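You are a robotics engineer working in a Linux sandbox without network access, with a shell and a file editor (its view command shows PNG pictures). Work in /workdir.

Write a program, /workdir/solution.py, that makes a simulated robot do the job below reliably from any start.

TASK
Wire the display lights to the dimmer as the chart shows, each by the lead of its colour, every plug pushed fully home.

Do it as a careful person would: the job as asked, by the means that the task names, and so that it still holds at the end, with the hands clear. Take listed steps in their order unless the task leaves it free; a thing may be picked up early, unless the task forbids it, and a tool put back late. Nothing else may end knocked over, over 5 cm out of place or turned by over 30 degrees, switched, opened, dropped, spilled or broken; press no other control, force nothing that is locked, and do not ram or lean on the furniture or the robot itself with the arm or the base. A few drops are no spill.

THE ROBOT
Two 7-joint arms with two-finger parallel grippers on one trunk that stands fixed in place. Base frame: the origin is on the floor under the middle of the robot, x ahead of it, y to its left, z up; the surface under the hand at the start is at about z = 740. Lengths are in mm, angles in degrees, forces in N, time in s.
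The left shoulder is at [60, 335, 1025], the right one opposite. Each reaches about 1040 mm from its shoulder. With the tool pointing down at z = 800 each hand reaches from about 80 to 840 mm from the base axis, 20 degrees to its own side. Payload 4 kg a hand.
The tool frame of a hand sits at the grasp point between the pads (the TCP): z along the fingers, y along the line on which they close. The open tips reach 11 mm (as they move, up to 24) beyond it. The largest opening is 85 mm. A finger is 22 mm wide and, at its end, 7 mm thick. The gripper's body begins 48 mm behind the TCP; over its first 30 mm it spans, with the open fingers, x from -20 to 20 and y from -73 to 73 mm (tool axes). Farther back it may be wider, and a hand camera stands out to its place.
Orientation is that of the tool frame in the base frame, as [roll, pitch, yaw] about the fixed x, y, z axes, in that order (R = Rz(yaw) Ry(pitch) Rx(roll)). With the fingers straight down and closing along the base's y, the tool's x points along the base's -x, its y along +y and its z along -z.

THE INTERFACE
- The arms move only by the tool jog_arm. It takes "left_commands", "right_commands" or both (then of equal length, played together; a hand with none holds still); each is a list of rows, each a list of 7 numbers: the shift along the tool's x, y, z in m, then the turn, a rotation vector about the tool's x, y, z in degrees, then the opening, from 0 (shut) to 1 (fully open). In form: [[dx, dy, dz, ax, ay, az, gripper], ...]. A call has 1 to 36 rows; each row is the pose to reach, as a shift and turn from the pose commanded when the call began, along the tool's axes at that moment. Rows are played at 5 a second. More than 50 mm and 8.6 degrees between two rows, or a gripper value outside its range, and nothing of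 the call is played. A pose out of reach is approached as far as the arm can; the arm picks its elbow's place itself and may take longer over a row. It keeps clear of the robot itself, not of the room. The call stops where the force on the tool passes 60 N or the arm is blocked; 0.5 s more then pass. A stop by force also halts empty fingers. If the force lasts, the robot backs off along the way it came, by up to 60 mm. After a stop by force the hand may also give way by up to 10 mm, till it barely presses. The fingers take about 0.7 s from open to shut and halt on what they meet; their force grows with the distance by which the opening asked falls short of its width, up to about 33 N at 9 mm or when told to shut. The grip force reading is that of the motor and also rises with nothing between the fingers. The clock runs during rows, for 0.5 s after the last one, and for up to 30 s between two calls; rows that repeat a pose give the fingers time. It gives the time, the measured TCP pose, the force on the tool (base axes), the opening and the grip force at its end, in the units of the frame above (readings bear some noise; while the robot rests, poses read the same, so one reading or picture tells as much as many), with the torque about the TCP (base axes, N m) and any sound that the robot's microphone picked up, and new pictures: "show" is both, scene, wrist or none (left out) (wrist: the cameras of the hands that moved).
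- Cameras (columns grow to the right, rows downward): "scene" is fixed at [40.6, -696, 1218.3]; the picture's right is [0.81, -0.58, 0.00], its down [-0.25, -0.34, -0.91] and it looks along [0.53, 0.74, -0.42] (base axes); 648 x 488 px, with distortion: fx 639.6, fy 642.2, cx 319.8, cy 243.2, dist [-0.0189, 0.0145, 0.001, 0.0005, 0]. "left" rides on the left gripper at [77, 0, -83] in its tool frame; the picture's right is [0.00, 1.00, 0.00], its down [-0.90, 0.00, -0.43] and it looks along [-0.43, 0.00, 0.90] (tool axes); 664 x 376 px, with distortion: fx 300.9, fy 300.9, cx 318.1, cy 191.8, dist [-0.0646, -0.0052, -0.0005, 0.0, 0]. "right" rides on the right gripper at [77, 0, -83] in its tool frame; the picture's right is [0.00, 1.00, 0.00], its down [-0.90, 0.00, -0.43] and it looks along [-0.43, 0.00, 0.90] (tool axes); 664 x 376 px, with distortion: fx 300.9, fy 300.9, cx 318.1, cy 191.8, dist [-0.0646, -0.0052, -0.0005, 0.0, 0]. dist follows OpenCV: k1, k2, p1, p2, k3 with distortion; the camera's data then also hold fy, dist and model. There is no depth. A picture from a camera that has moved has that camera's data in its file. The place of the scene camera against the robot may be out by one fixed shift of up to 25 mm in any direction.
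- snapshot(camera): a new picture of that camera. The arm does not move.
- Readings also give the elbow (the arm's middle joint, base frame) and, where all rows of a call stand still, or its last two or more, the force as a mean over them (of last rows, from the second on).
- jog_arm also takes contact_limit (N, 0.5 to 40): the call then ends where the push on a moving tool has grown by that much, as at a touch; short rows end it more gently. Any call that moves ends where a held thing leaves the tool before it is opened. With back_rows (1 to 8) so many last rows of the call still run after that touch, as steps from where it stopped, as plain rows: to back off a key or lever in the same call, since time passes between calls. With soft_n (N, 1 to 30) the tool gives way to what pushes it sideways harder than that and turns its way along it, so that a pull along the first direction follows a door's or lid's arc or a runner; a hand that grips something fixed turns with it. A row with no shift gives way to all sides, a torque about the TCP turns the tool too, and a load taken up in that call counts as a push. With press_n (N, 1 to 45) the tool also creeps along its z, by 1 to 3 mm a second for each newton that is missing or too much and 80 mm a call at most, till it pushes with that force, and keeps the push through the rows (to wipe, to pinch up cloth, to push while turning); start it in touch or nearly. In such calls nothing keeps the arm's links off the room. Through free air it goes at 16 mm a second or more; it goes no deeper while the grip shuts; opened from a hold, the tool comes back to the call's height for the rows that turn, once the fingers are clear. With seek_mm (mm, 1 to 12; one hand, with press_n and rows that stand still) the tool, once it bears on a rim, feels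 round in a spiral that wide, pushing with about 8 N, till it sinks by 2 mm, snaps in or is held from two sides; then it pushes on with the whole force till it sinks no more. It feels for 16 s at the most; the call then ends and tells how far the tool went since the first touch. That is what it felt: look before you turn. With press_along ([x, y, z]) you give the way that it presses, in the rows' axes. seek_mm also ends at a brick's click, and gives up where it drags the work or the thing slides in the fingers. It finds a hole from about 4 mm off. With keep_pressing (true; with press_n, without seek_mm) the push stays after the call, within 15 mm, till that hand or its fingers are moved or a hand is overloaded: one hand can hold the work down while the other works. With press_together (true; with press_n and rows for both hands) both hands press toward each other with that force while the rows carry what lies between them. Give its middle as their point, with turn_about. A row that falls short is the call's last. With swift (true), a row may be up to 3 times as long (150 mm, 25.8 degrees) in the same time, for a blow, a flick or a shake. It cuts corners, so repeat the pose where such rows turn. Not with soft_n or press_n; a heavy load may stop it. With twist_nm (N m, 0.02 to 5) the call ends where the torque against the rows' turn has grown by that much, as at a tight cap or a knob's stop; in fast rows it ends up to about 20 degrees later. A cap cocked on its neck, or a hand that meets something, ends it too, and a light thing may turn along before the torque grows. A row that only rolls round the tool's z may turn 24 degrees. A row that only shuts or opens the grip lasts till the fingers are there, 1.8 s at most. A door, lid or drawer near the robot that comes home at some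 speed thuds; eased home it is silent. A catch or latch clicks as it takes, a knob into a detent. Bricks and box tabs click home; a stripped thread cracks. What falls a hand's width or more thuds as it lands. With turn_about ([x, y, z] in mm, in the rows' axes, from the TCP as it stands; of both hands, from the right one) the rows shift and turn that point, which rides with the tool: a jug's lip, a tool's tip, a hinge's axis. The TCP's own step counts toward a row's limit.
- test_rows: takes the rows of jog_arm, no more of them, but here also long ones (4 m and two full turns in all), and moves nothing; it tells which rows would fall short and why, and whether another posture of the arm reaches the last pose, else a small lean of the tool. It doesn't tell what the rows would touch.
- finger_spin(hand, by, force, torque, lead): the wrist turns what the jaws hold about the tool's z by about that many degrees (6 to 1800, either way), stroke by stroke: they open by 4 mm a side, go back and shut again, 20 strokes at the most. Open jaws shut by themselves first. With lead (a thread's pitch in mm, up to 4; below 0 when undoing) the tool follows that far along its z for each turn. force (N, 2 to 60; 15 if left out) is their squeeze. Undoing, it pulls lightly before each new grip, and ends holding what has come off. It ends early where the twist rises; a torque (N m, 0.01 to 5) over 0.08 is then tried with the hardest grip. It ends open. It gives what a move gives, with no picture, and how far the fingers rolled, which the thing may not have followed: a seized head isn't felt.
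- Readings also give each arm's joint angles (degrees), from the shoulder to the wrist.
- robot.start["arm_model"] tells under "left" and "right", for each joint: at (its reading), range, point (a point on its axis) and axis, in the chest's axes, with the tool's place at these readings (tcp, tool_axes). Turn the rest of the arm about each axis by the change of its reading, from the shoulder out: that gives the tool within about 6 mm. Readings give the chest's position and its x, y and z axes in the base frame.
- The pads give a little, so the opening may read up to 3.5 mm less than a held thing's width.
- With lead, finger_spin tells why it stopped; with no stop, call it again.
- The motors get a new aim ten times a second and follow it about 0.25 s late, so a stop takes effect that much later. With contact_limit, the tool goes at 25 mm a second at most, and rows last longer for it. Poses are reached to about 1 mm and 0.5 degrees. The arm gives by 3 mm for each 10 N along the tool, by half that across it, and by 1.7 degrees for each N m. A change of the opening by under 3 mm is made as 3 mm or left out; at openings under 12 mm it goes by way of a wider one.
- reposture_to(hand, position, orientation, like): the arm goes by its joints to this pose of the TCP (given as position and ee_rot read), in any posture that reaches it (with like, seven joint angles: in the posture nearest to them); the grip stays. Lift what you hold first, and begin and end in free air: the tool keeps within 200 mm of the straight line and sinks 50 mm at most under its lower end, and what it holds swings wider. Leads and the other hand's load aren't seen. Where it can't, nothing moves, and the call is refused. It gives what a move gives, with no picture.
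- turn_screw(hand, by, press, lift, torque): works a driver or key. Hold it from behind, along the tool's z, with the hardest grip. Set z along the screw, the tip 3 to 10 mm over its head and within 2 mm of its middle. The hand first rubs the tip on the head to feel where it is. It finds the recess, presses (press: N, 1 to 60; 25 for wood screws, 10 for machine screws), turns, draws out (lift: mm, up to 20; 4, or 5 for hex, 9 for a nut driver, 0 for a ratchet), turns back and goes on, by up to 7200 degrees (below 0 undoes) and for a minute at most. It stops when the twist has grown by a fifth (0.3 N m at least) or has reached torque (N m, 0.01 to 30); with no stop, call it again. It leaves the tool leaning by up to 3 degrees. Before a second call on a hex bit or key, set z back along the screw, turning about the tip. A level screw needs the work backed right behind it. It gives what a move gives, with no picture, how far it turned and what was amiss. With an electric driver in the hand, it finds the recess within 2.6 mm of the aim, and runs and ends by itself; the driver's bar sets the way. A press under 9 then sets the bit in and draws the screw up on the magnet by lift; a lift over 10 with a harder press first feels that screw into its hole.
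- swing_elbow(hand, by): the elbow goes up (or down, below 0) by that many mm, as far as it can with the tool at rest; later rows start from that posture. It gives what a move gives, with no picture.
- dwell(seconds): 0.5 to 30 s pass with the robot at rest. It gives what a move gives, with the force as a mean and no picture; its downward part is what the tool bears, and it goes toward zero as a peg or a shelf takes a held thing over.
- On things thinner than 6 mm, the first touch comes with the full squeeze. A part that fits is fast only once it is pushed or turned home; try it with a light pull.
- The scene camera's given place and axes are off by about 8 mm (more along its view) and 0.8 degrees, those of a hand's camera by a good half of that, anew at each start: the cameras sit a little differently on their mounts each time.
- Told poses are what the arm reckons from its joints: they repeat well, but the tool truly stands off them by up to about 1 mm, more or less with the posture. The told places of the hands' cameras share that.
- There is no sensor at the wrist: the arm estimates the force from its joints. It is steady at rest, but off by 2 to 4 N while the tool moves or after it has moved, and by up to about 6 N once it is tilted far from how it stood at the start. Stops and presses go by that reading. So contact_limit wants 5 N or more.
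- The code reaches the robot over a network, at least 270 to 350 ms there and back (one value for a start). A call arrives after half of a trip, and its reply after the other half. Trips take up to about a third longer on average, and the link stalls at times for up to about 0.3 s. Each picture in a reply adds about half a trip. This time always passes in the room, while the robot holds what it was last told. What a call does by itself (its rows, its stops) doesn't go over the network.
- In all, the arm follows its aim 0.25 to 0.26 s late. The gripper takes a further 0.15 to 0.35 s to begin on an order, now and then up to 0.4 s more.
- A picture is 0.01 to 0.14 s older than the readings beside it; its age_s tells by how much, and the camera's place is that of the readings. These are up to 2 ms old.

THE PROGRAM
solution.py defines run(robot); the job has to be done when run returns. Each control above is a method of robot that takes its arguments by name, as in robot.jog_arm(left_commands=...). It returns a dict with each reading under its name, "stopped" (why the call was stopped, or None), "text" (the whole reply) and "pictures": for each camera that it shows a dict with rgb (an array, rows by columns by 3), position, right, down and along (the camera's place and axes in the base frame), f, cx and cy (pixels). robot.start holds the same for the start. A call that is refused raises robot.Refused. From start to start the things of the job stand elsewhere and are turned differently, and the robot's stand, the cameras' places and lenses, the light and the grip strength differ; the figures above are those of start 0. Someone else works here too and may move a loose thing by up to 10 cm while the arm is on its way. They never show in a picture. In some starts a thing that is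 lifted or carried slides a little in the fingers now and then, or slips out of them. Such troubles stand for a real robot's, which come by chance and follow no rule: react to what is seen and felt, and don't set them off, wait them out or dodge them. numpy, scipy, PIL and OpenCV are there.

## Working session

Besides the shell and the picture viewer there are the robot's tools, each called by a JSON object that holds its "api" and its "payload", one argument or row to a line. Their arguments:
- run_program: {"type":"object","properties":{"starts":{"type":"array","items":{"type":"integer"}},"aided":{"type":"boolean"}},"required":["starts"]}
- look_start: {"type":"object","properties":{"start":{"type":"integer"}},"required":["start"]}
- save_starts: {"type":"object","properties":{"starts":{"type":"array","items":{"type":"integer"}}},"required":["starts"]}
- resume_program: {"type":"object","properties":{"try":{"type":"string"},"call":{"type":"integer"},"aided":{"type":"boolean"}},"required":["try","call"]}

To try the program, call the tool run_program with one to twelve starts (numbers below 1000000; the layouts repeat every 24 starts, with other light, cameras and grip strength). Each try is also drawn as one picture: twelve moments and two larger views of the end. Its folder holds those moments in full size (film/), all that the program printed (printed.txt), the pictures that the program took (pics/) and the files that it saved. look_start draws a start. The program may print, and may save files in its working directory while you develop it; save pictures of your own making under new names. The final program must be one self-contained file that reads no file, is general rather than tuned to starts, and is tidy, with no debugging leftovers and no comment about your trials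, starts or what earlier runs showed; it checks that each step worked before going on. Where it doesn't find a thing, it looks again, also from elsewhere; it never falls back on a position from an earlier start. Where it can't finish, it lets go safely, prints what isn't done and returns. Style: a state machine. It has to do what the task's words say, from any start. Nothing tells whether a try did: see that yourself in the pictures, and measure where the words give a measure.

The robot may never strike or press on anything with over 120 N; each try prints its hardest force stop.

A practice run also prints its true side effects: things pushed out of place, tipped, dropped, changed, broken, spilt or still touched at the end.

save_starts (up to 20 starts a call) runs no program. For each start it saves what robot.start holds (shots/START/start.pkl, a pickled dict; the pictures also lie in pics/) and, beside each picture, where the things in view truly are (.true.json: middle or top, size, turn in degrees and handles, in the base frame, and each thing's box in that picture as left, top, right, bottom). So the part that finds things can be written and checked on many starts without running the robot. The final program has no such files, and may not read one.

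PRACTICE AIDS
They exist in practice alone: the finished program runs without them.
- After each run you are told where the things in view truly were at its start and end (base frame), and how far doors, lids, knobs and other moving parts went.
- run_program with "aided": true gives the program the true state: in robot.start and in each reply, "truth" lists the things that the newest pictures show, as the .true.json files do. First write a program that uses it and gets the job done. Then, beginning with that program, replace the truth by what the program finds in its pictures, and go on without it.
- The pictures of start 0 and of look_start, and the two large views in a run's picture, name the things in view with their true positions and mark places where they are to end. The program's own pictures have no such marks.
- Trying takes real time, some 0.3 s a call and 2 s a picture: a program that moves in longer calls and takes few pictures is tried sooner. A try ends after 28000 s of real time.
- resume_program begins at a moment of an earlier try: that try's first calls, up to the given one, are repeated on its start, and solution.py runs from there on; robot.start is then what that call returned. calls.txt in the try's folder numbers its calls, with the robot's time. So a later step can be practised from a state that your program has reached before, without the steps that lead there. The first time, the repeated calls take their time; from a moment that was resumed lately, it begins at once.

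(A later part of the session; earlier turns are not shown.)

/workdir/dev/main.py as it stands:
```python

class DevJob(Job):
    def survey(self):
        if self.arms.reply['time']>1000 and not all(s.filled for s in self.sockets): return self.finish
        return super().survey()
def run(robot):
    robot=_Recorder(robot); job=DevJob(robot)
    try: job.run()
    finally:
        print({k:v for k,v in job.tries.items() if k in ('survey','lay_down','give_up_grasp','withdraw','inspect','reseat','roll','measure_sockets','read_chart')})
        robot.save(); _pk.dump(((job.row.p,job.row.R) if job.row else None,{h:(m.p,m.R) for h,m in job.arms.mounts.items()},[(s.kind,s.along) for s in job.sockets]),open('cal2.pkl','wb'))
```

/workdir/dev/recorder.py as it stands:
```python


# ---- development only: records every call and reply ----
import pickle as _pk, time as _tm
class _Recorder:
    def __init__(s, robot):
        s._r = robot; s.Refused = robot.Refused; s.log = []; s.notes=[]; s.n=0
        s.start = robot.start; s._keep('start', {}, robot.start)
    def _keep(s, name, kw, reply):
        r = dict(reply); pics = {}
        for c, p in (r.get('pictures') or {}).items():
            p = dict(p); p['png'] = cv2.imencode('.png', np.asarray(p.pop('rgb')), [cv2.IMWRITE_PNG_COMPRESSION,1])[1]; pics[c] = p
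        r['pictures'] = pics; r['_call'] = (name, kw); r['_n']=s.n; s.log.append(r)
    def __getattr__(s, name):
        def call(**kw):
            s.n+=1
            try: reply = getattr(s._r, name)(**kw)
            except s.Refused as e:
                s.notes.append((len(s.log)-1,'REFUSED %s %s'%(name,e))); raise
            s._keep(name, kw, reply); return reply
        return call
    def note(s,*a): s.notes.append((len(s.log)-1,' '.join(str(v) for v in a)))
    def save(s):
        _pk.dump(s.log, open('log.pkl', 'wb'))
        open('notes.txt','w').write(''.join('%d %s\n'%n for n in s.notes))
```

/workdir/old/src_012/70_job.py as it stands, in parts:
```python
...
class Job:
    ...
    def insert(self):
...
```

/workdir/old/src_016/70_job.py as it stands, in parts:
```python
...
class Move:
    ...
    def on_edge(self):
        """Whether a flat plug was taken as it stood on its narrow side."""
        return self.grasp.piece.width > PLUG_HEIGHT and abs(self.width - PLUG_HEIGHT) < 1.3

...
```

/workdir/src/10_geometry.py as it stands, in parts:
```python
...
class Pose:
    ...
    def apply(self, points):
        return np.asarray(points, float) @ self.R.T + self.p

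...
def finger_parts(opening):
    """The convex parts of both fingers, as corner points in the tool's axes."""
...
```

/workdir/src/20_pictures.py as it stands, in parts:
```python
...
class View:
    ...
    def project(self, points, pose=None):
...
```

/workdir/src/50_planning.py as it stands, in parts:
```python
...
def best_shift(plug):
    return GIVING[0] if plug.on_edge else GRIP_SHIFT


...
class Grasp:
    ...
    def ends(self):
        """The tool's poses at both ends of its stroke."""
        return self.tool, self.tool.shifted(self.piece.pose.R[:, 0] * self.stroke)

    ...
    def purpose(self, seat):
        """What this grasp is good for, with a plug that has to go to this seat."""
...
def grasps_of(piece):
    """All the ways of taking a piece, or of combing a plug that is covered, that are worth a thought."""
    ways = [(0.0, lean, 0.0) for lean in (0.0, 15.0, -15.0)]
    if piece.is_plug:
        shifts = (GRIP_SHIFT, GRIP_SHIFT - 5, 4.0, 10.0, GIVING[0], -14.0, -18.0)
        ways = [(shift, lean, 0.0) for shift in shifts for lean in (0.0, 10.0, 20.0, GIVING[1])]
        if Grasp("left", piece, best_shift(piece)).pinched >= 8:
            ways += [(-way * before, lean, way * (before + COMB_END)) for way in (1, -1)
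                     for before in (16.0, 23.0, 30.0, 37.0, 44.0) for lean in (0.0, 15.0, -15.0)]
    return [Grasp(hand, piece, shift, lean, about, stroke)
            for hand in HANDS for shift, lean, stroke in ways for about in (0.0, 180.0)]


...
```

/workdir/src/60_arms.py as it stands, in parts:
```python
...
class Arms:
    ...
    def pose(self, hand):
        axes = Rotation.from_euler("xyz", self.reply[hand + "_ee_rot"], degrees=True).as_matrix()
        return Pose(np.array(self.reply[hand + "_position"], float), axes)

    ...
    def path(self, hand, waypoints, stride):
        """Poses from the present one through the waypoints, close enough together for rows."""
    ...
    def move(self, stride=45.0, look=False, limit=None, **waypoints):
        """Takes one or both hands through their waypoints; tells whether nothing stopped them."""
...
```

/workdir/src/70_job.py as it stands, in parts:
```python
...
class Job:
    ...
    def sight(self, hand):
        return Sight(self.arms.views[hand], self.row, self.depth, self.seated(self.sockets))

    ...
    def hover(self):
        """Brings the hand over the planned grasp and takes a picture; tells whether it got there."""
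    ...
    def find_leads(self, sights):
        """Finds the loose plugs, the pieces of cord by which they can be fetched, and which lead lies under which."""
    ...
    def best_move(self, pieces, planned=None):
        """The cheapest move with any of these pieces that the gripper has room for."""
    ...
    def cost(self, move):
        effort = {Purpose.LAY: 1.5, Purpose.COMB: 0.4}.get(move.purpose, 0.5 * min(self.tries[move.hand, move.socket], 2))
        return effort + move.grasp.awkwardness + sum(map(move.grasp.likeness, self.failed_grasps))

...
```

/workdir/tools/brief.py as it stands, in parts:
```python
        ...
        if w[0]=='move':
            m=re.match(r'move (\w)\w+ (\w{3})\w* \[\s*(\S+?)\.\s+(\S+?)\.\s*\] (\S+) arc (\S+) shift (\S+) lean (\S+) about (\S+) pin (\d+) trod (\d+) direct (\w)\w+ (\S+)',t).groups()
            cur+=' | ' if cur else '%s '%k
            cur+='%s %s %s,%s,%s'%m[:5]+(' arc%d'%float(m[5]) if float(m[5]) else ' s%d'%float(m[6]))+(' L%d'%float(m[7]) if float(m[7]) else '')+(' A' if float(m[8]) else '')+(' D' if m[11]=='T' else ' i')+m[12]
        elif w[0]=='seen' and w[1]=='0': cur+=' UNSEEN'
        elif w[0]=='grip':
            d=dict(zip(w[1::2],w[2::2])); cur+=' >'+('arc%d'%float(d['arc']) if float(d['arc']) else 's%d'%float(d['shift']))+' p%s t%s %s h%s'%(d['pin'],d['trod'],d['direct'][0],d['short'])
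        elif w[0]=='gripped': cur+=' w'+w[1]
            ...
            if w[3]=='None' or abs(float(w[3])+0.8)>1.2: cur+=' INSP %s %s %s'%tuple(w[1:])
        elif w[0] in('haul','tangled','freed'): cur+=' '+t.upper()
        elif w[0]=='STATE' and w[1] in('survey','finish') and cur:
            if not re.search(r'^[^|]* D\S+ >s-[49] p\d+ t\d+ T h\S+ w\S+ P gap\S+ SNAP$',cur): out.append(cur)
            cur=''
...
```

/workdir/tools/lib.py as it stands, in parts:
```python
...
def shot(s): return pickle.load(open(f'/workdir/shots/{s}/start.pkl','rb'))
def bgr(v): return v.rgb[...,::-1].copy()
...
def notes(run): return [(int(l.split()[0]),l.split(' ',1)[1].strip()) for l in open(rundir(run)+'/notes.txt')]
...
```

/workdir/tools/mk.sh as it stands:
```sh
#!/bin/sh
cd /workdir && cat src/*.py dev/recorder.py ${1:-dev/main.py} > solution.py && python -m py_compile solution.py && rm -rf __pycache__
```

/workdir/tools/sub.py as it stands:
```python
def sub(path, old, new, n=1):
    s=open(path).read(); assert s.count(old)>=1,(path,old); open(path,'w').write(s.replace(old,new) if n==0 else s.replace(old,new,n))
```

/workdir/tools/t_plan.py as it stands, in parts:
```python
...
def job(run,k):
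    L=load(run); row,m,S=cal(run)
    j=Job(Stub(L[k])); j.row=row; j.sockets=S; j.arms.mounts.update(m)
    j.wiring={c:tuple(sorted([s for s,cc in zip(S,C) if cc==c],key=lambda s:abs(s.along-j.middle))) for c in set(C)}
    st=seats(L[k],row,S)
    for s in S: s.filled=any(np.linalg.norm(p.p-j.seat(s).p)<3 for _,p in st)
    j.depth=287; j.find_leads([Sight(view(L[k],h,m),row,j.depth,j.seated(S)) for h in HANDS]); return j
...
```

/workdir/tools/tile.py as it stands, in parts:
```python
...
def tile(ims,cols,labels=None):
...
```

View /workdir/view/a.png

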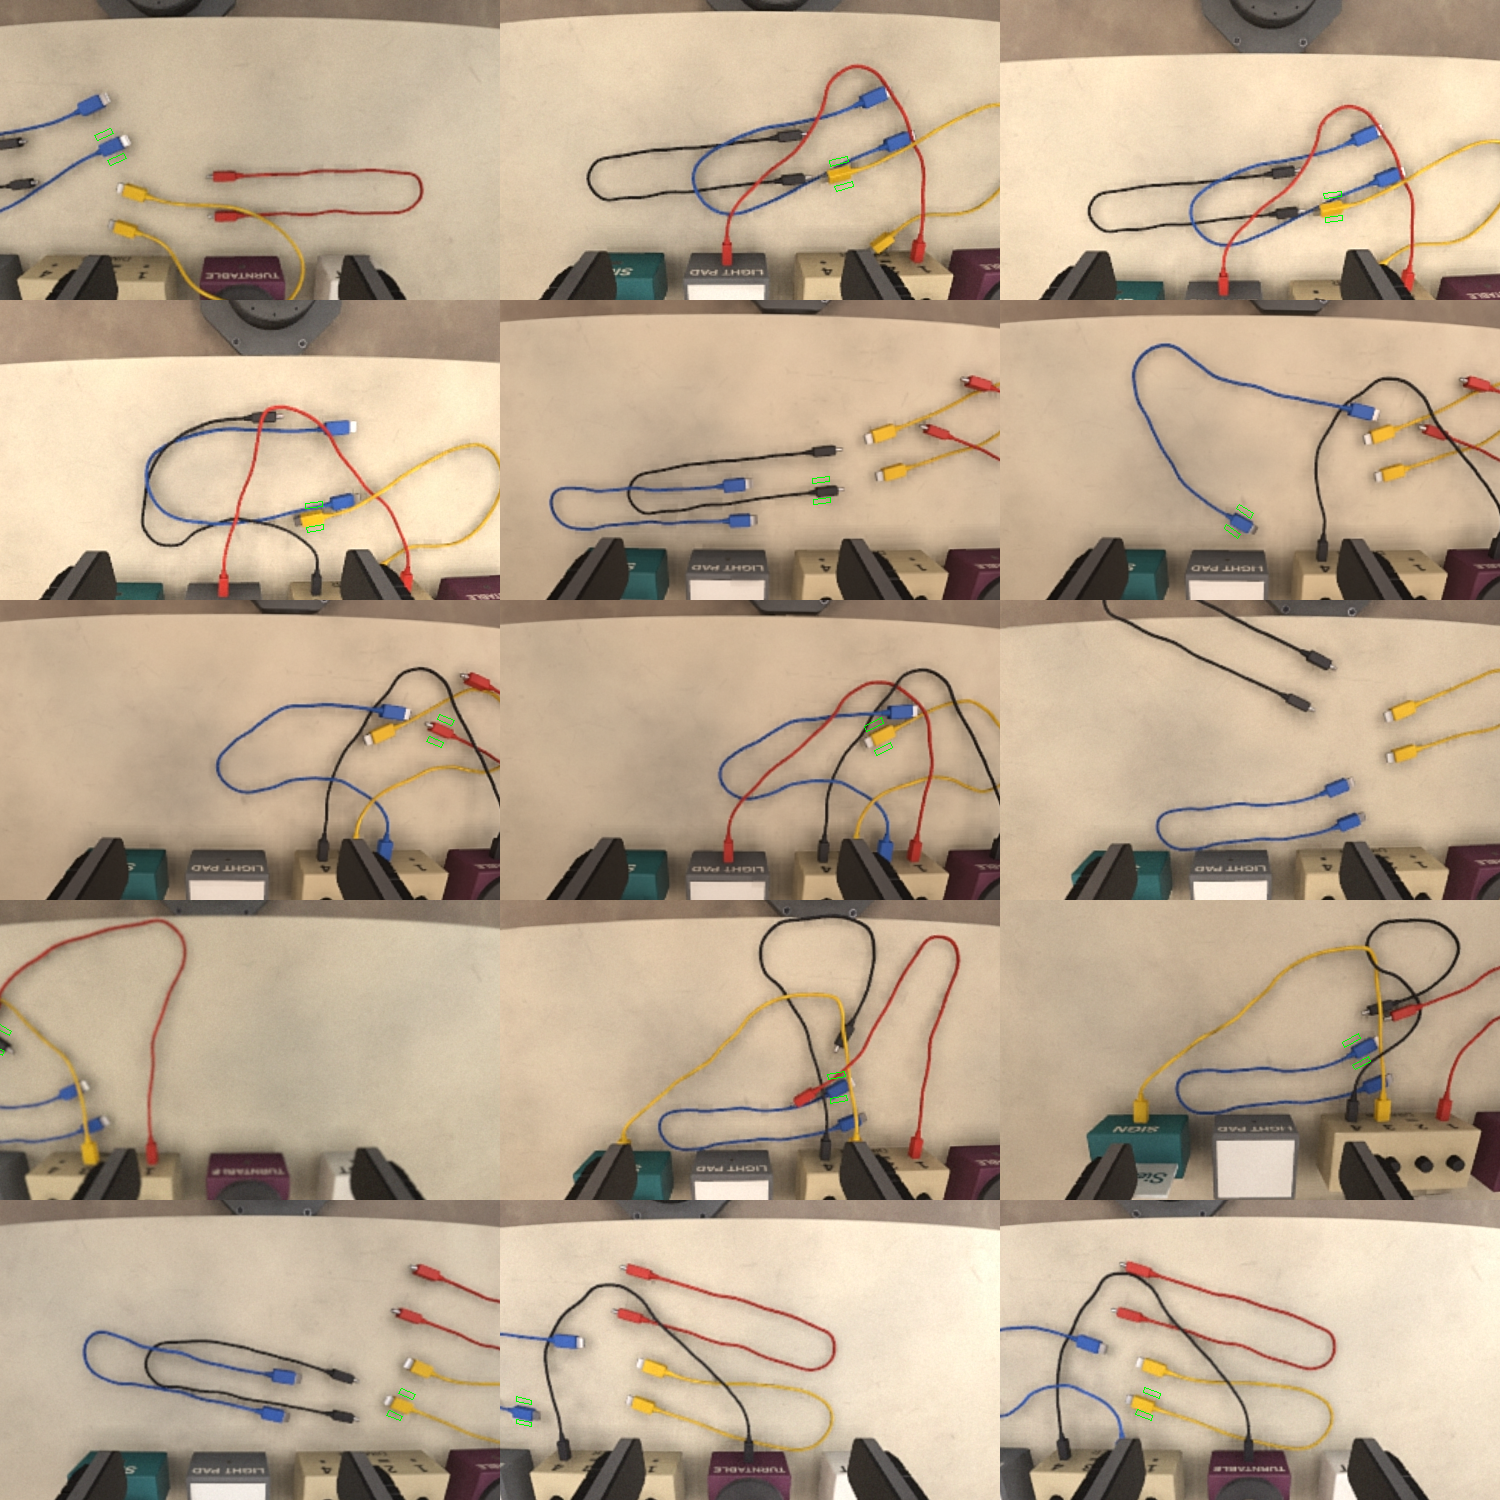

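```bash
cd /workdir && python - <<'EOF'
exec(open('tools/sub.py').read())
sub('src/50_planning.py','''        if Grasp("left", piece, best_shift(piece)).pinched >= 8:
''','''        plain = Grasp("left", piece, best_shift(piece))
        if plain.pinched >= 8 or plain.trodden > 50:
''')
s=open('tools/brief.py').read()
s=s.replace(r"direct (\w)\w+ (\S+)",r"for (\w)\w+ (\S+)").replace("(' D' if m[11]=='T' else ' i')","' '+m[11]").replace("d['direct'][0]","d['for'][0]")
s=s.replace(r" D\S+ >s-[49] p\d+ t\d+ T h",r" I\S+ >s-[49] p\d+ t\d+ I h").replace("('haul','tangled','freed')","('haul','tangled','taken')")
open('tools/brief.py','w').write(s)
EOF
cat > /tmp/t1.py <<'EOF'
import sys; sys.path.insert(0,'/workdir/tools')
from t_plan import *
ims=[]
for run in sorted(glob.glob('runs/01[36]_*')):
    run=run[5:]
    N=notes(run)
    for i,(k,t) in enumerate(N):
        if t.startswith('move') and 'direct False' in t and N[i-3][1].startswith('plugs') and len(ims)<24 and k<200:
            j=job(run,k); c=t.split()[2]
            mv=j.best_move([p for p in j.pieces if p.colour==c]); g=mv.grasp
            j.move=mv; j.arms.robot.grip=g.piece.width; j.hover(); st=j.descend; seq=[]
            while st.__name__ not in('survey','approach','inspect'): seq.append(st.__name__); st=st()
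            print(run,k,g.hand,c,'arc',g.piece.arc,'sh',g.shift,g.stroke,'lean',g.lean,g.about,'pin',g.pinched,g.trodden,mv.purpose.name,'cost %.2f'%j.cost(mv))
            v=g.piece.sight.view; im=bgr(v)
            for tool,col in zip(g.ends[::-1],((255,255,255),(0,255,0))):
              for part in finger_parts(g.opening)[::4]:
                q=v.project(tool.apply(part[1::2])); cv2.polylines(im,[cv2.convexHull(np.round(q).astype(np.int32))],True,col,1)
            x,y=np.round(v.project(g.piece.pose.p)).astype(int)
            ims.append(cv2.resize(cv2.copyMakeBorder(im,70,70,70,70,0)[y:y+140,x:x+140],None,fx=1.8,fy=1.8,interpolation=cv2.INTER_CUBIC))
cv2.imwrite('view/a.png',tile(ims,6))
j=job('016_start23',60); j.on_edge['blue']=[p.pose for p in j.pieces if p.is_plug and p.colour=='blue']; j.find_leads(j.sights)
mv=j.best_move([p for p in j.pieces if p.colour=='blue']); g=mv.grasp; print(g.hand,g.shift,g.lean,mv.purpose,j.cost(mv))
j.move=mv; j.arms.robot.grip=12; j.hover(); st=j.descend
while st.__name__ not in('survey','approach','inspect'):
    print(st.__name__,j.move.hand,j.arms.pose(j.move.hand).p.round()); 
    if st.__name__=='hand_over':
        o=j.arms.set_opening
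        def so(h,w): j.arms.robot.grip=16; o(h,w)
        j.arms.set_opening=so
    st=st()
for s in (0,9): print(shot(s)['left_position'])
EOF
python /tmp/t1.py
```

```text
013_start0 97 right blue arc 36.0 sh 0.0 0.0 lean 0.0 0.0 pin 0 3 LAY cost 5.01
013_start0 134 right blue arc 0.0 sh 37.0 -59.0 lean 0.0 0.0 pin 0 0 COMB cost 1.94
013_start0 146 right blue arc 0.0 sh 37.0 -59.0 lean 0.0 0.0 pin 0 0 COMB cost 1.94
013_start0 158 right blue arc 0.0 sh 16.0 -38.0 lean 0.0 0.0 pin 0 0 COMB cost 1.84
013_start1 114 left blue arc 0.0 sh 23.0 -45.0 lean 0.0 0.0 pin 0 0 COMB cost 2.11
013_start1 152 left black arc 300.0 sh 0.0 0.0 lean 0.0 0.0 pin 0 0 LAY cost 10.29
013_start1 166 right black arc 270.0 sh 0.0 0.0 lean 0.0 0.0 pin 0 0 LAY cost 9.46
013_start1 179 left black arc 300.0 sh 0.0 0.0 lean 0.0 0.0 pin 0 0 LAY cost 10.29
013_start1 191 left black arc 288.0 sh 0.0 0.0 lean 0.0 0.0 pin 0 0 LAY cost 9.71
013_start10 109 left red arc 0.0 sh -4.0 0.0 lean 0.0 0.0 pin 0 10 LAY cost 4.19
013_start10 151 left black arc 0.0 sh 10.0 0.0 lean 0.0 0.0 pin 0 24 LAY cost 4.70
013_start11 88 left blue arc 36.0 sh 0.0 0.0 lean 0.0 0.0 pin 0 17 LAY cost 5.08
013_start2 144 left red arc 0.0 sh -4.0 0.0 lean 0.0 0.0 pin 0 125 INSERT cost 1.25
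013_start2 152 left red arc 78.0 sh 0.0 0.0 lean 0.0 0.0 pin 0 0 LAY cost 5.51
013_start2 160 left red arc 36.0 sh 0.0 0.0 lean 0.0 0.0 pin 0 16 LAY cost 5.24
013_start21 73 left yellow arc 0.0 sh -4.0 0.0 lean 0.0 0.0 pin 0 0 LAY cost 3.90
013_start21 141 left yellow arc 36.0 sh 0.0 0.0 lean 0.0 0.0 pin 0 0 LAY cost 4.93
013_start3 62 left yellow arc 0.0 sh -14.0 0.0 lean 0.0 0.0 pin 0 7 LAY cost 4.89
013_start3 106 left black arc 0.0 sh 16.0 0.0 lean 0.0 0.0 pin 0 12 LAY cost 4.82
013_start3 133 left yellow arc 282.0 sh 0.0 0.0 lean 0.0 0.0 pin 0 19 LAY cost 9.82
013_start3 172 left yellow arc 0.0 sh 23.0 -45.0 lean 0.0 0.0 pin 0 0 COMB cost 2.46
013_start4 118 left red arc 0.0 sh -9.0 0.0 lean 0.0 0.0 pin 0 79 INSERT cost 1.02
013_start5 60 left yellow arc 0.0 sh -4.0 0.0 lean 0.0 0.0 pin 0 0 LAY cost 4.09
013_start6 73 left yellow arc 72.0 sh 0.0 0.0 lean 0.0 0.0 pin 0 19 LAY cost 5.62
right 16.0 -15.0 Purpose.HAND_OVER 0.5
descend right [520.  54. 838.]
grip right [520.  54. 768.]
lift right [520.  54. 768.]
hand_over right [520.  54. 847.]
carry left [506.  -1. 962.]
align left [551. 370. 847.]
push left [616. 370. 792.]
release left [661. 370. 792.]
[498.8, 216.8, 1047.0]
[428.9, 165.7, 1066.0]
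```

View /workdir/view/a.png

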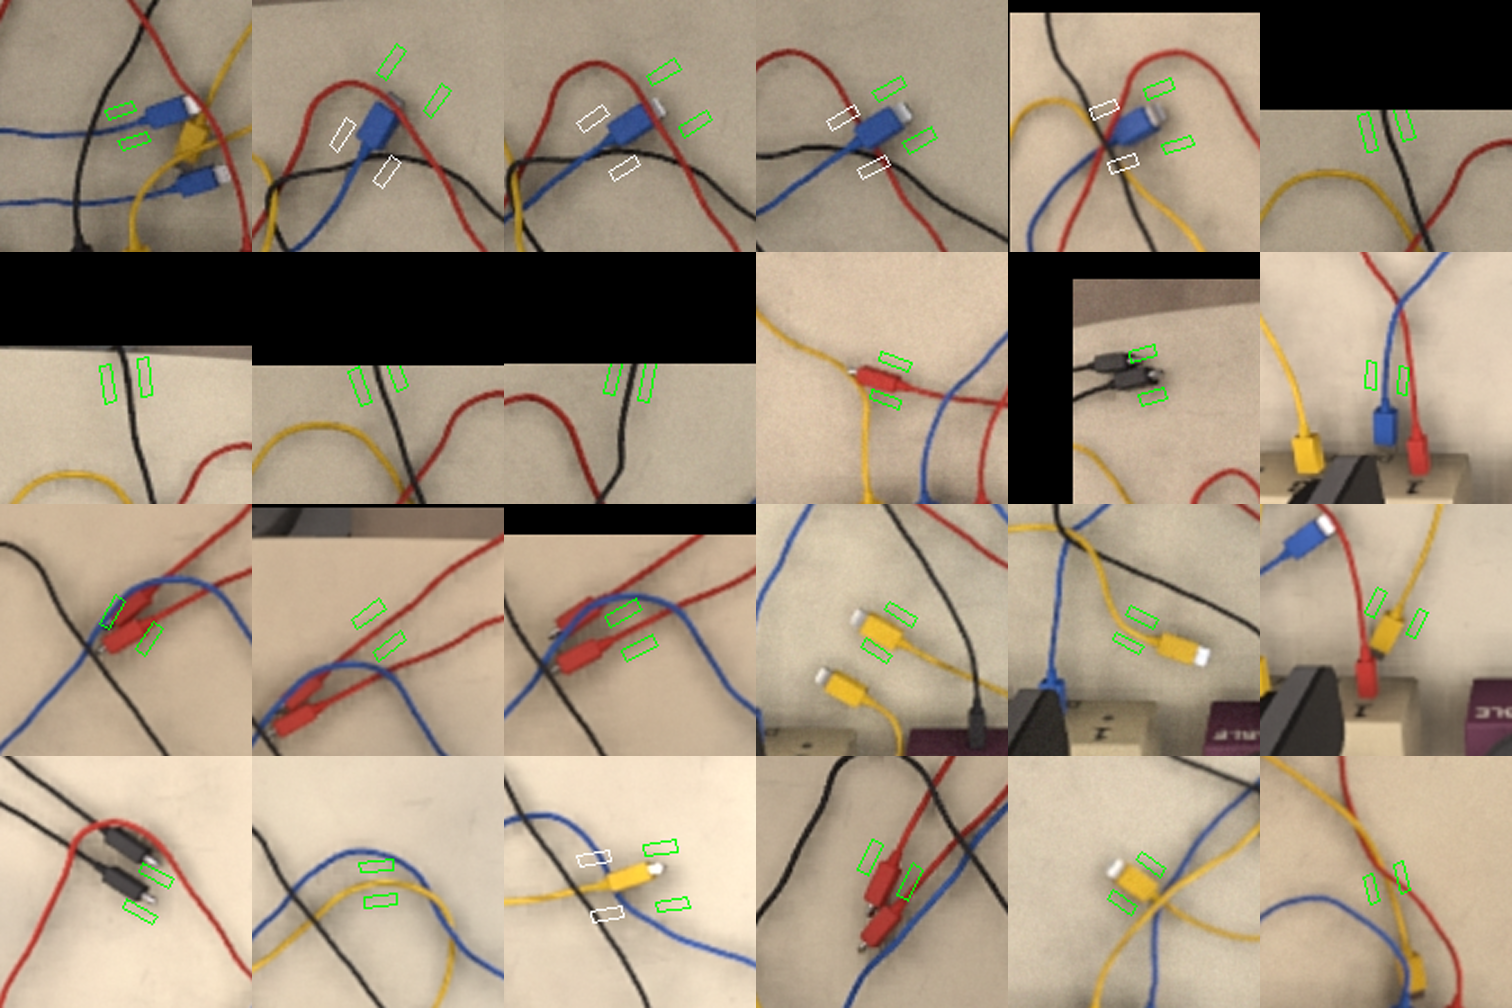

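```bash
cd /workdir && cp -r src old/src_017 && cat > dev/ex11.py <<'EOF'

class FullJob(Job):
    cap=1000
    def survey(self):
        if self.arms.reply['time']>self.cap and not all(s.filled for s in self.sockets): return self.finish
        return super().survey()
class DevJob(FullJob):
    cap=750
    def loose_plugs(self,sights,colour):
        return [replace(p,on_edge=True) if p.width==12 and self.tries['hand_over']<4 else p for p in super().loose_plugs(sights,colour)]
    def grip(self):
        p=self.move.grasp.piece
        if p.width==12 and p.on_edge:
            p.on_edge=False; r=super().grip(); p.on_edge=True; return r
        return super().grip()
def run(robot):
    robot=_Recorder(robot); job=(DevJob if any(np.linalg.norm(np.array(robot.start['left_position'])-p)<3 for p in ([498.8, 216.8, 1047.0],[428.9, 165.7, 1066.0])) else FullJob)(robot)
    try: job.run()
    finally:
        print({k:v for k,v in job.tries.items() if k in ('survey','haul','comb','hand_over','lay_down','give_up_grasp','withdraw','inspect','reseat')})
        robot.save(); _pk.dump(((job.row.p,job.row.R) if job.row else None,{h:(m.p,m.R) for h,m in job.arms.mounts.items()},[(s.kind,s.along) for s in job.sockets]),open('cal2.pkl','wb'))
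EOF
tools/mk.sh dev/ex11.py
```

```text
(no output)
```

{"api": "run_program", "payload": {
  "starts": [0,9,15,16,18,19,1,2,3,21,10,13],
  "aided": true
}}

```text
start 0: the program ran to its end; ended at 866 s after 260 calls; force stops 0; side effects: none; picture: runs/017_start0/film.png
truly, at the start (base frame, mm): red lead middle [337.0, 130.0, 743.0]; red plug middle [349.0, -14.0, 746.0], turned -165.0 degrees; red plug middle [399.0, 0.0, 746.0], turned -165.0 degrees; blue lead middle [486.0, -126.0, 743.0]; blue plug middle [441.0, 6.0, 746.0], turned 18.0 degrees; blue plug middle [491.0, 21.0, 746.0], turned 18.0 degrees; yellow lead middle [456.0, 229.0, 743.0]; yellow plug middle [441.0, 85.0, 746.0], turned -176.0 degrees; yellow plug middle [493.0, 89.0, 746.0], turned -176.0 degrees; black lead middle [342.0, -224.0, 743.0]; black plug middle [305.0, -84.0, 746.0], turned 4.0 degrees; black plug middle [357.0, -80.0, 746.0], turned 4.0 degrees; wiring chart middle [826.0, 101.0, 873.0], turned -82.0 degrees
truly, at the end (base frame, mm): red lead middle [418.0, -61.0, 750.0]; red plug middle [546.0, -180.0, 770.0], turned -112.0 degrees; red plug middle [546.0, 60.0, 770.0], turned -128.0 degrees; blue lead middle [442.0, 143.0, 752.0]; blue plug middle [546.0, 320.0, 770.0], turned -90.0 degrees; blue plug middle [546.0, 20.0, 770.0], turned -89.0 degrees; yellow lead middle [446.0, -143.0, 754.0]; yellow plug middle [546.0, -320.0, 770.0], turned -90.0 degrees; yellow plug middle [546.0, -20.0, 770.0], turned -92.0 degrees; black lead middle [423.0, 64.0, 757.0]; black plug middle [546.0, -60.0, 770.0], turned -108.0 degrees; black plug middle [546.0, 180.0, 770.0], turned -135.0 degrees
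{'survey': 15, 'hand_over': 4, 'lay_down': 5, 'inspect': 2, 'reseat': 1}

start 9: the program ran to its end; ended at 691 s after 185 calls; force stops 0; side effects: none; picture: runs/017_start9/film.png
truly, at the start (base frame, mm): red lead middle [440.0, 154.0, 742.0]; red plug middle [479.0, 15.0, 746.0], turned -154.0 degrees; red plug middle [526.0, 38.0, 746.0], turned -154.0 degrees; blue lead middle [649.0, -160.0, 743.0]; blue plug middle [573.0, -43.0, 746.0], turned 32.0 degrees; blue plug middle [617.0, -16.0, 746.0], turned 32.0 degrees; yellow lead middle [606.0, 245.0, 743.0]; yellow plug middle [565.0, 106.0, 746.0], turned 174.0 degrees; yellow plug middle [616.0, 100.0, 746.0], turned 174.0 degrees; black lead middle [519.0, -211.0, 743.0]; black plug middle [458.0, -80.0, 746.0], turned 15.0 degrees; black plug middle [508.0, -66.0, 746.0], turned 15.0 degrees
truly, at the end (base frame, mm): red lead middle [592.0, -116.0, 758.0]; red plug middle [696.0, 9.0, 770.0], turned -106.0 degrees; red plug middle [696.0, -230.0, 770.0], turned -149.0 degrees; blue lead middle [578.0, 121.0, 749.0]; blue plug middle [696.0, 269.0, 770.0], turned -90.0 degrees; blue plug middle [696.0, -30.0, 770.0], turned -91.0 degrees; yellow lead middle [577.0, -211.0, 753.0]; yellow plug middle [696.0, -370.0, 770.0], turned -91.0 degrees; yellow plug middle [696.0, -71.0, 770.0], turned -89.0 degrees; black lead middle [577.0, -22.0, 756.0]; black plug middle [696.0, 130.0, 770.0], turned -48.0 degrees; black plug middle [696.0, -110.0, 769.0], turned -140.0 degrees
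{'survey': 10, 'hand_over': 4, 'haul': 1, 'inspect': 1}

start 15: the program ran to its end; ended at 631 s after 177 calls; force stops 0; side effects: none; picture: runs/017_start15/film.png
truly, at the start (base frame, mm): red lead middle [522.0, 351.0, 743.0]; red plug middle [499.0, 208.0, 746.0], turned -179.0 degrees; red plug middle [551.0, 210.0, 746.0], turned -179.0 degrees; blue lead middle [489.0, -66.0, 744.0]; blue plug middle [414.0, 55.0, 746.0], turned 22.0 degrees; blue plug middle [462.0, 74.0, 746.0], turned 22.0 degrees; yellow lead middle [587.0, 211.0, 773.0]; yellow plug middle [520.0, 97.0, 746.0], turned 161.0 degrees; yellow plug middle [569.0, 79.0, 746.0], turned 161.0 degrees; black lead middle [498.0, -193.0, 743.0]; black plug middle [456.0, -54.0, 746.0], turned 6.0 degrees; black plug middle [508.0, -49.0, 746.0], turned 6.0 degrees
truly, at the end (base frame, mm): red lead middle [496.0, 19.0, 756.0]; red plug middle [596.0, -130.0, 770.0], turned -91.0 degrees; red plug middle [596.0, 110.0, 770.0], turned -90.0 degrees; blue lead middle [493.0, 180.0, 756.0]; blue plug middle [596.0, 369.0, 770.0], turned -89.0 degrees; blue plug middle [596.0, 69.0, 770.0], turned -88.0 degrees; yellow lead middle [502.0, -76.0, 759.0]; yellow plug middle [596.0, 30.0, 770.0], turned -90.0 degrees; yellow plug middle [596.0, -270.0, 770.0], turned -90.0 degrees; black lead middle [482.0, 105.0, 759.0]; black plug middle [596.0, -10.0, 770.0], turned -91.0 degrees; black plug middle [596.0, 229.0, 770.0], turned -89.0 degrees
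{'survey': 10, 'comb': 1, 'lay_down': 1, 'hand_over': 1, 'inspect': 1}

start 16: the program ran to its end; ended at 799 s after 231 calls; force stops 0; side effects: none; picture: runs/017_start16/film.png
truly, at the start (base frame, mm): red lead middle [462.0, 161.0, 743.0]; red plug middle [422.0, 16.0, 746.0], turned 173.0 degrees; red plug middle [472.0, 23.0, 746.0], turned 177.0 degrees; blue lead middle [563.0, -247.0, 743.0]; blue plug middle [480.0, -129.0, 746.0], turned 24.0 degrees; blue plug middle [528.0, -107.0, 746.0], turned 24.0 degrees; yellow lead middle [530.0, 132.0, 743.0]; yellow plug middle [535.0, -12.0, 746.0], turned -169.0 degrees; yellow plug middle [586.0, -2.0, 746.0], turned -168.0 degrees; black lead middle [421.0, -399.0, 743.0]; black plug middle [444.0, -256.0, 746.0], turned -20.0 degrees; black plug middle [493.0, -273.0, 746.0], turned -20.0 degrees
truly, at the end (base frame, mm): red lead middle [527.0, -139.0, 752.0]; red plug middle [646.0, -280.0, 771.0], turned -90.0 degrees; red plug middle [646.0, -41.0, 770.0], turned -87.0 degrees; blue lead middle [531.0, 47.0, 752.0]; blue plug middle [645.0, 218.0, 770.0], turned -86.0 degrees; blue plug middle [645.0, -80.0, 769.0], turned -91.0 degrees; yellow lead middle [573.0, -217.0, 755.0]; yellow plug middle [646.0, -420.0, 769.0], turned -91.0 degrees; yellow plug middle [646.0, -120.0, 770.0], turned -90.0 degrees; black lead middle [520.0, -17.0, 757.0]; black plug middle [646.0, 80.0, 770.0], turned -90.0 degrees; black plug middle [646.0, -160.0, 770.0], turned -91.0 degrees
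{'survey': 15, 'comb': 3, 'give_up_grasp': 2, 'lay_down': 4, 'inspect': 1}

start 18: the program ran to its end; ended at 684 s after 194 calls; force stops 0; side effects: none; picture: runs/017_start18/film.png
truly, at the start (base frame, mm): red lead middle [565.0, 230.0, 744.0]; red plug middle [488.0, 118.0, 748.0], turned 167.0 degrees; red plug middle [547.0, 75.0, 746.0], turned 163.0 degrees; blue lead middle [650.0, -311.0, 743.0]; blue plug middle [618.0, -173.0, 746.0], turned 7.0 degrees; blue plug middle [666.0, -166.0, 746.0], turned 3.0 degrees; yellow lead middle [521.0, 148.0, 743.0]; yellow plug middle [551.0, 7.0, 746.0], turned -159.0 degrees; yellow plug middle [599.0, 28.0, 746.0], turned -163.0 degrees; black lead middle [619.0, -200.0, 743.0]; black plug middle [574.0, -63.0, 746.0], turned 7.0 degrees; black plug middle [625.0, -55.0, 746.0], turned 7.0 degrees
truly, at the end (base frame, mm): red lead middle [576.0, -30.0, 750.0]; red plug middle [696.0, -180.0, 771.0], turned -91.0 degrees; red plug middle [696.0, 60.0, 770.0], turned -91.0 degrees; blue lead middle [578.0, 170.0, 753.0]; blue plug middle [696.0, 319.0, 770.0], turned -90.0 degrees; blue plug middle [696.0, 20.0, 770.0], turned -91.0 degrees; yellow lead middle [577.0, -168.0, 751.0]; yellow plug middle [696.0, -320.0, 770.0], turned -90.0 degrees; yellow plug middle [696.0, -20.0, 770.0], turned -89.0 degrees; black lead middle [576.0, 32.0, 751.0]; black plug middle [696.0, 179.0, 770.0], turned -89.0 degrees; black plug middle [696.0, -60.0, 770.0], turned -90.0 degrees
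{'survey': 12, 'lay_down': 3, 'comb': 2, 'inspect': 1}

start 19: the program ran to its end; ended at 1041 s after 305 calls; force stops 0; side effects: none; picture: runs/017_start19/film.png
truly, at the start (base frame, mm): red lead middle [409.0, 227.0, 743.0]; red plug middle [466.0, 96.0, 746.0], turned -144.0 degrees; red plug middle [494.0, 112.0, 746.0], turned -161.0 degrees; blue lead middle [622.0, -271.0, 743.0]; blue plug middle [571.0, -143.0, 746.0], turned 23.0 degrees; blue plug middle [619.0, -123.0, 746.0], turned 23.0 degrees; yellow lead middle [456.0, 69.0, 743.0]; yellow plug middle [474.0, -70.0, 746.0], turned -157.0 degrees; yellow plug middle [527.0, -61.0, 746.0], turned -163.0 degrees; black lead middle [382.0, -316.0, 741.0]; black plug middle [419.0, -176.0, 746.0], turned -25.0 degrees; black plug middle [466.0, -198.0, 746.0], turned -25.0 degrees
truly, at the end (base frame, mm): red lead middle [520.0, -158.0, 751.0]; red plug middle [646.0, -280.0, 770.0], turned -90.0 degrees; red plug middle [646.0, -41.0, 770.0], turned -89.0 degrees; blue lead middle [534.0, -91.0, 765.0]; blue plug middle [646.0, -80.0, 769.0], turned -89.0 degrees; blue plug middle [526.0, 25.0, 754.0], turned -23.0 degrees; yellow lead middle [550.0, -228.0, 752.0]; yellow plug middle [645.0, -419.0, 770.0], turned -94.0 degrees; yellow plug middle [646.0, -120.0, 770.0], turned -91.0 degrees; black lead middle [538.0, -53.0, 773.0]; black plug middle [646.0, 80.0, 770.0], turned -90.0 degrees; black plug middle [646.0, -160.0, 771.0], turned -167.0 degrees
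Not done: the blue lead is not plugged into its light.
Not sure: the black lead was pushed into the dimmer, but does not look fully home.
{'survey': 20, 'comb': 1, 'give_up_grasp': 2, 'lay_down': 9, 'inspect': 1, 'reseat': 1, 'withdraw': 1}

start 1: the program ran to its end; ended at 916 s after 257 calls; force stops 0; side effects: none; picture: runs/017_start1/film.png
truly, at the start (base frame, mm): red lead middle [438.0, 207.0, 743.0]; red plug middle [456.0, 63.0, 746.0], turned -163.0 degrees; red plug middle [506.0, 79.0, 746.0], turned -163.0 degrees; blue lead middle [546.0, -288.0, 743.0]; blue plug middle [549.0, -142.0, 746.0], turned -14.0 degrees; blue plug middle [599.0, -155.0, 746.0], turned -14.0 degrees; yellow lead middle [528.0, 190.0, 743.0]; yellow plug middle [572.0, 52.0, 746.0], turned -152.0 degrees; yellow plug middle [618.0, 76.0, 746.0], turned -152.0 degrees; black lead middle [458.0, -371.0, 743.0]; black plug middle [455.0, -224.0, 746.0], turned -8.0 degrees; black plug middle [504.0, -237.0, 746.0], turned -17.0 degrees; wiring chart middle [882.0, 67.0, 873.0], turned -93.0 degrees
truly, at the end (base frame, mm): red lead middle [519.0, -54.0, 750.0]; red plug middle [646.0, -180.0, 770.0], turned -91.0 degrees; red plug middle [646.0, 60.0, 770.0], turned -90.0 degrees; blue lead middle [528.0, 166.0, 750.0]; blue plug middle [646.0, 319.0, 770.0], turned -90.0 degrees; blue plug middle [646.0, 20.0, 770.0], turned -91.0 degrees; yellow lead middle [562.0, -160.0, 756.0]; yellow plug middle [646.0, -320.0, 770.0], turned -91.0 degrees; yellow plug middle [646.0, -20.0, 770.0], turned -90.0 degrees; black lead middle [561.0, -6.0, 757.0]; black plug middle [646.0, 180.0, 770.0], turned -143.0 degrees; black plug middle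 [646.0, -61.0, 770.0], turned -89.0 degrees
{'survey': 18, 'comb': 5, 'lay_down': 2, 'give_up_grasp': 6, 'haul': 1, 'inspect': 1}

start 2: the program ran to its end; ended at 629 s after 170 calls; force stops 0; side effects: none; picture: runs/017_start2/film.png
truly, at the start (base frame, mm): red lead middle [299.0, 303.0, 742.0]; red plug middle [324.0, 161.0, 746.0], turned -159.0 degrees; red plug middle [373.0, 179.0, 746.0], turned -159.0 degrees; blue lead middle [456.0, -70.0, 743.0]; blue plug middle [416.0, 69.0, 746.0], turned 6.0 degrees; blue plug middle [468.0, 74.0, 746.0], turned 6.0 degrees; yellow lead middle [526.0, 368.0, 743.0]; yellow plug middle [479.0, 231.0, 746.0], turned 171.0 degrees; yellow plug middle [530.0, 223.0, 746.0], turned 171.0 degrees; black lead middle [420.0, -225.0, 743.0]; black plug middle [348.0, -100.0, 746.0], turned 19.0 degrees; black plug middle [397.0, -83.0, 746.0], turned 19.0 degrees; wiring chart middle [789.0, 167.0, 873.0], turned -87.0 degrees
truly, at the end (base frame, mm): red lead middle [431.0, -12.0, 758.0]; red plug middle [546.0, -130.0, 770.0], turned -91.0 degrees; red plug middle [546.0, 110.0, 770.0], turned -89.0 degrees; blue lead middle [429.0, 217.0, 749.0]; blue plug middle [546.0, 370.0, 770.0], turned -90.0 degrees; blue plug middle [546.0, 70.0, 770.0], turned -91.0 degrees; yellow lead middle [435.0, -99.0, 760.0]; yellow plug middle [546.0, 30.0, 770.0], turned -90.0 degrees; yellow plug middle [546.0, -270.0, 770.0], turned -90.0 degrees; black lead middle [454.0, 87.0, 758.0]; black plug middle [546.0, -10.0, 770.0], turned -89.0 degrees; black plug middle [546.0, 230.0, 771.0], turned -90.0 degrees
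{'survey': 11, 'comb': 1, 'lay_down': 1, 'give_up_grasp': 1, 'inspect': 1}

start 3: the program ran to its end; ended at 1033 s after 309 calls; force stops 0; side effects: none; picture: runs/017_start3/film.png
truly, at the start (base frame, mm): red lead middle [608.0, 409.0, 743.0]; red plug middle [552.0, 275.0, 746.0], turned 167.0 degrees; red plug middle [603.0, 264.0, 746.0], turned 167.0 degrees; blue lead middle [641.0, -24.0, 743.0]; blue plug middle [560.0, 89.0, 746.0], turned 34.0 degrees; blue plug middle [603.0, 119.0, 746.0], turned 34.0 degrees; yellow lead middle [663.0, 322.0, 743.0]; yellow plug middle [614.0, 187.0, 746.0], turned 169.0 degrees; yellow plug middle [665.0, 177.0, 746.0], turned 169.0 degrees; black lead middle [423.0, -77.0, 738.0]; black plug middle [490.0, 51.0, 746.0], turned -38.0 degrees; black plug middle [531.0, 19.0, 746.0], turned -38.0 degrees
truly, at the end (base frame, mm): red lead middle [575.0, 68.0, 750.0]; red plug middle [696.0, -80.0, 770.0], turned -91.0 degrees; red plug middle [696.0, 160.0, 770.0], turned -90.0 degrees; blue lead middle [610.0, 243.0, 759.0]; blue plug middle [696.0, 120.0, 770.0], turned -91.0 degrees; blue plug middle [696.0, 419.0, 770.0], turned -88.0 degrees; yellow lead middle [523.0, 77.0, 757.0]; yellow plug middle [696.0, 80.0, 770.0], turned -92.0 degrees; yellow plug middle [510.0, -81.0, 748.0], turned -96.0 degrees; black lead middle [571.0, 143.0, 755.0]; black plug middle [696.0, 280.0, 770.0], turned -89.0 degrees; black plug middle [696.0, 40.0, 770.0], turned -90.0 degrees
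Not done: the yellow lead is not plugged into its light.
{'survey': 19, 'comb': 3, 'lay_down': 11, 'withdraw': 1}

start 21: the program ran to its end; ended at 1035 s after 328 calls; force stops 0; side effects: none; picture: runs/017_start21/film.png
truly, at the start (base frame, mm): red lead middle [563.0, 134.0, 743.0]; red plug middle [465.0, 28.0, 746.0], turned 148.0 degrees; red plug middle [509.0, 0.0, 746.0], turned 148.0 degrees; blue lead middle [579.0, -211.0, 743.0]; blue plug middle [564.0, -64.0, 746.0], turned -17.0 degrees; blue plug middle [613.0, -79.0, 746.0], turned -17.0 degrees; yellow lead middle [723.0, 96.0, 779.0]; yellow plug middle [632.0, 13.0, 746.0], turned 147.0 degrees; yellow plug middle [676.0, -15.0, 746.0], turned 147.0 degrees; black lead middle [433.0, -372.0, 740.0]; black plug middle [499.0, -243.0, 746.0], turned -37.0 degrees; black plug middle [540.0, -274.0, 746.0], turned -37.0 degrees
truly, at the end (base frame, mm): red lead middle [576.0, -138.0, 755.0]; red plug middle [696.0, -280.0, 770.0], turned -91.0 degrees; red plug middle [696.0, -40.0, 769.0], turned -90.0 degrees; blue lead middle [594.0, 33.0, 753.0]; blue plug middle [696.0, 219.0, 770.0], turned -89.0 degrees; blue plug middle [696.0, -81.0, 770.0], turned -89.0 degrees; yellow lead middle [567.0, -118.0, 753.0]; yellow plug middle [576.0, -233.0, 752.0], turned 35.0 degrees; yellow plug middle [686.0, -80.0, 749.0], turned -89.0 degrees; black lead middle [576.0, -73.0, 754.0]; black plug middle [696.0, 79.0, 770.0], turned -88.0 degrees; black plug middle [696.0, -161.0, 769.0], turned -89.0 degrees
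Not sure: the blue lead was pushed into the dimmer, but does not look fully home.
Not sure: the blue lead was pushed into its light, but does not look fully home.
Not sure: the yellow lead was pushed into the dimmer, but does not look fully home.
Not done: the yellow lead is not plugged into its light.
{'survey': 21, 'lay_down': 9, 'haul': 1, 'comb': 1, 'give_up_grasp': 2, 'inspect': 1, 'reseat': 1}

start 10: the program ran to its end; ended at 591 s after 161 calls; force stops 0; side effects: none; picture: runs/017_start10/film.png
truly, at the start (base frame, mm): red lead middle [501.0, 102.0, 743.0]; red plug middle [415.0, -14.0, 746.0], turned 155.0 degrees; red plug middle [462.0, -37.0, 746.0], turned 154.0 degrees; blue lead middle [500.0, -395.0, 743.0]; blue plug middle [485.0, -251.0, 746.0], turned -4.0 degrees; blue plug middle [537.0, -255.0, 746.0], turned -4.0 degrees; yellow lead middle [465.0, 150.0, 744.0]; yellow plug middle [524.0, 17.0, 746.0], turned -148.0 degrees; yellow plug middle [565.0, 47.0, 746.0], turned -143.0 degrees; black lead middle [383.0, -334.0, 743.0]; black plug middle [351.0, -193.0, 746.0], turned 3.0 degrees; black plug middle [403.0, -191.0, 746.0], turned 3.0 degrees
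truly, at the end (base frame, mm): red lead middle [479.0, -160.0, 754.0]; red plug middle [596.0, -280.0, 770.0], turned -91.0 degrees; red plug middle [596.0, -41.0, 770.0], turned -88.0 degrees; blue lead middle [479.0, 67.0, 749.0]; blue plug middle [596.0, 220.0, 770.0], turned -90.0 degrees; blue plug middle [596.0, -80.0, 770.0], turned -91.0 degrees; yellow lead middle [509.0, -249.0, 754.0]; yellow plug middle [596.0, -420.0, 770.0], turned -91.0 degrees; yellow plug middle [596.0, -120.0, 770.0], turned -90.0 degrees; black lead middle [481.0, -81.0, 752.0]; black plug middle [596.0, 80.0, 770.0], turned -90.0 degrees; black plug middle [596.0, -160.0, 770.0], turned -90.0 degrees
{'survey': 10, 'comb': 1, 'lay_down': 1, 'inspect': 1}

start 13: the program ran to its end; ended at 603 s after 159 calls; force stops 0; side effects: none; picture: runs/017_start13/film.png
truly, at the start (base frame, mm): red lead middle [496.0, 321.0, 743.0]; red plug middle [404.0, 199.0, 746.0], turned 153.0 degrees; red plug middle [458.0, 190.0, 746.0], turned 153.0 degrees; blue lead middle [608.0, -236.0, 743.0]; blue plug middle [574.0, -101.0, 746.0], turned 13.0 degrees; blue plug middle [624.0, -89.0, 746.0], turned 13.0 degrees; yellow lead middle [490.0, 248.0, 744.0]; yellow plug middle [533.0, 110.0, 746.0], turned -152.0 degrees; yellow plug middle [579.0, 134.0, 746.0], turned -153.0 degrees; black lead middle [425.0, -203.0, 743.0]; black plug middle [430.0, -59.0, 746.0], turned -12.0 degrees; black plug middle [480.0, -70.0, 746.0], turned -12.0 degrees
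truly, at the end (base frame, mm): red lead middle [549.0, -14.0, 765.0]; red plug middle [646.0, -130.0, 770.0], turned 41.0 degrees; red plug middle [646.0, 110.0, 770.0], turned -90.0 degrees; blue lead middle [545.0, 218.0, 758.0]; blue plug middle [646.0, 70.0, 770.0], turned -91.0 degrees; blue plug middle [646.0, 369.0, 770.0], turned -90.0 degrees; yellow lead middle [528.0, -114.0, 751.0]; yellow plug middle [646.0, -270.0, 770.0], turned -90.0 degrees; yellow plug middle [646.0, 29.0, 770.0], turned -89.0 degrees; black lead middle [551.0, 51.0, 754.0]; black plug middle [646.0, 230.0, 770.0], turned -90.0 degrees; black plug middle [646.0, -11.0, 770.0], turned -89.0 degrees
{'survey': 10, 'lay_down': 1, 'inspect': 1}
```

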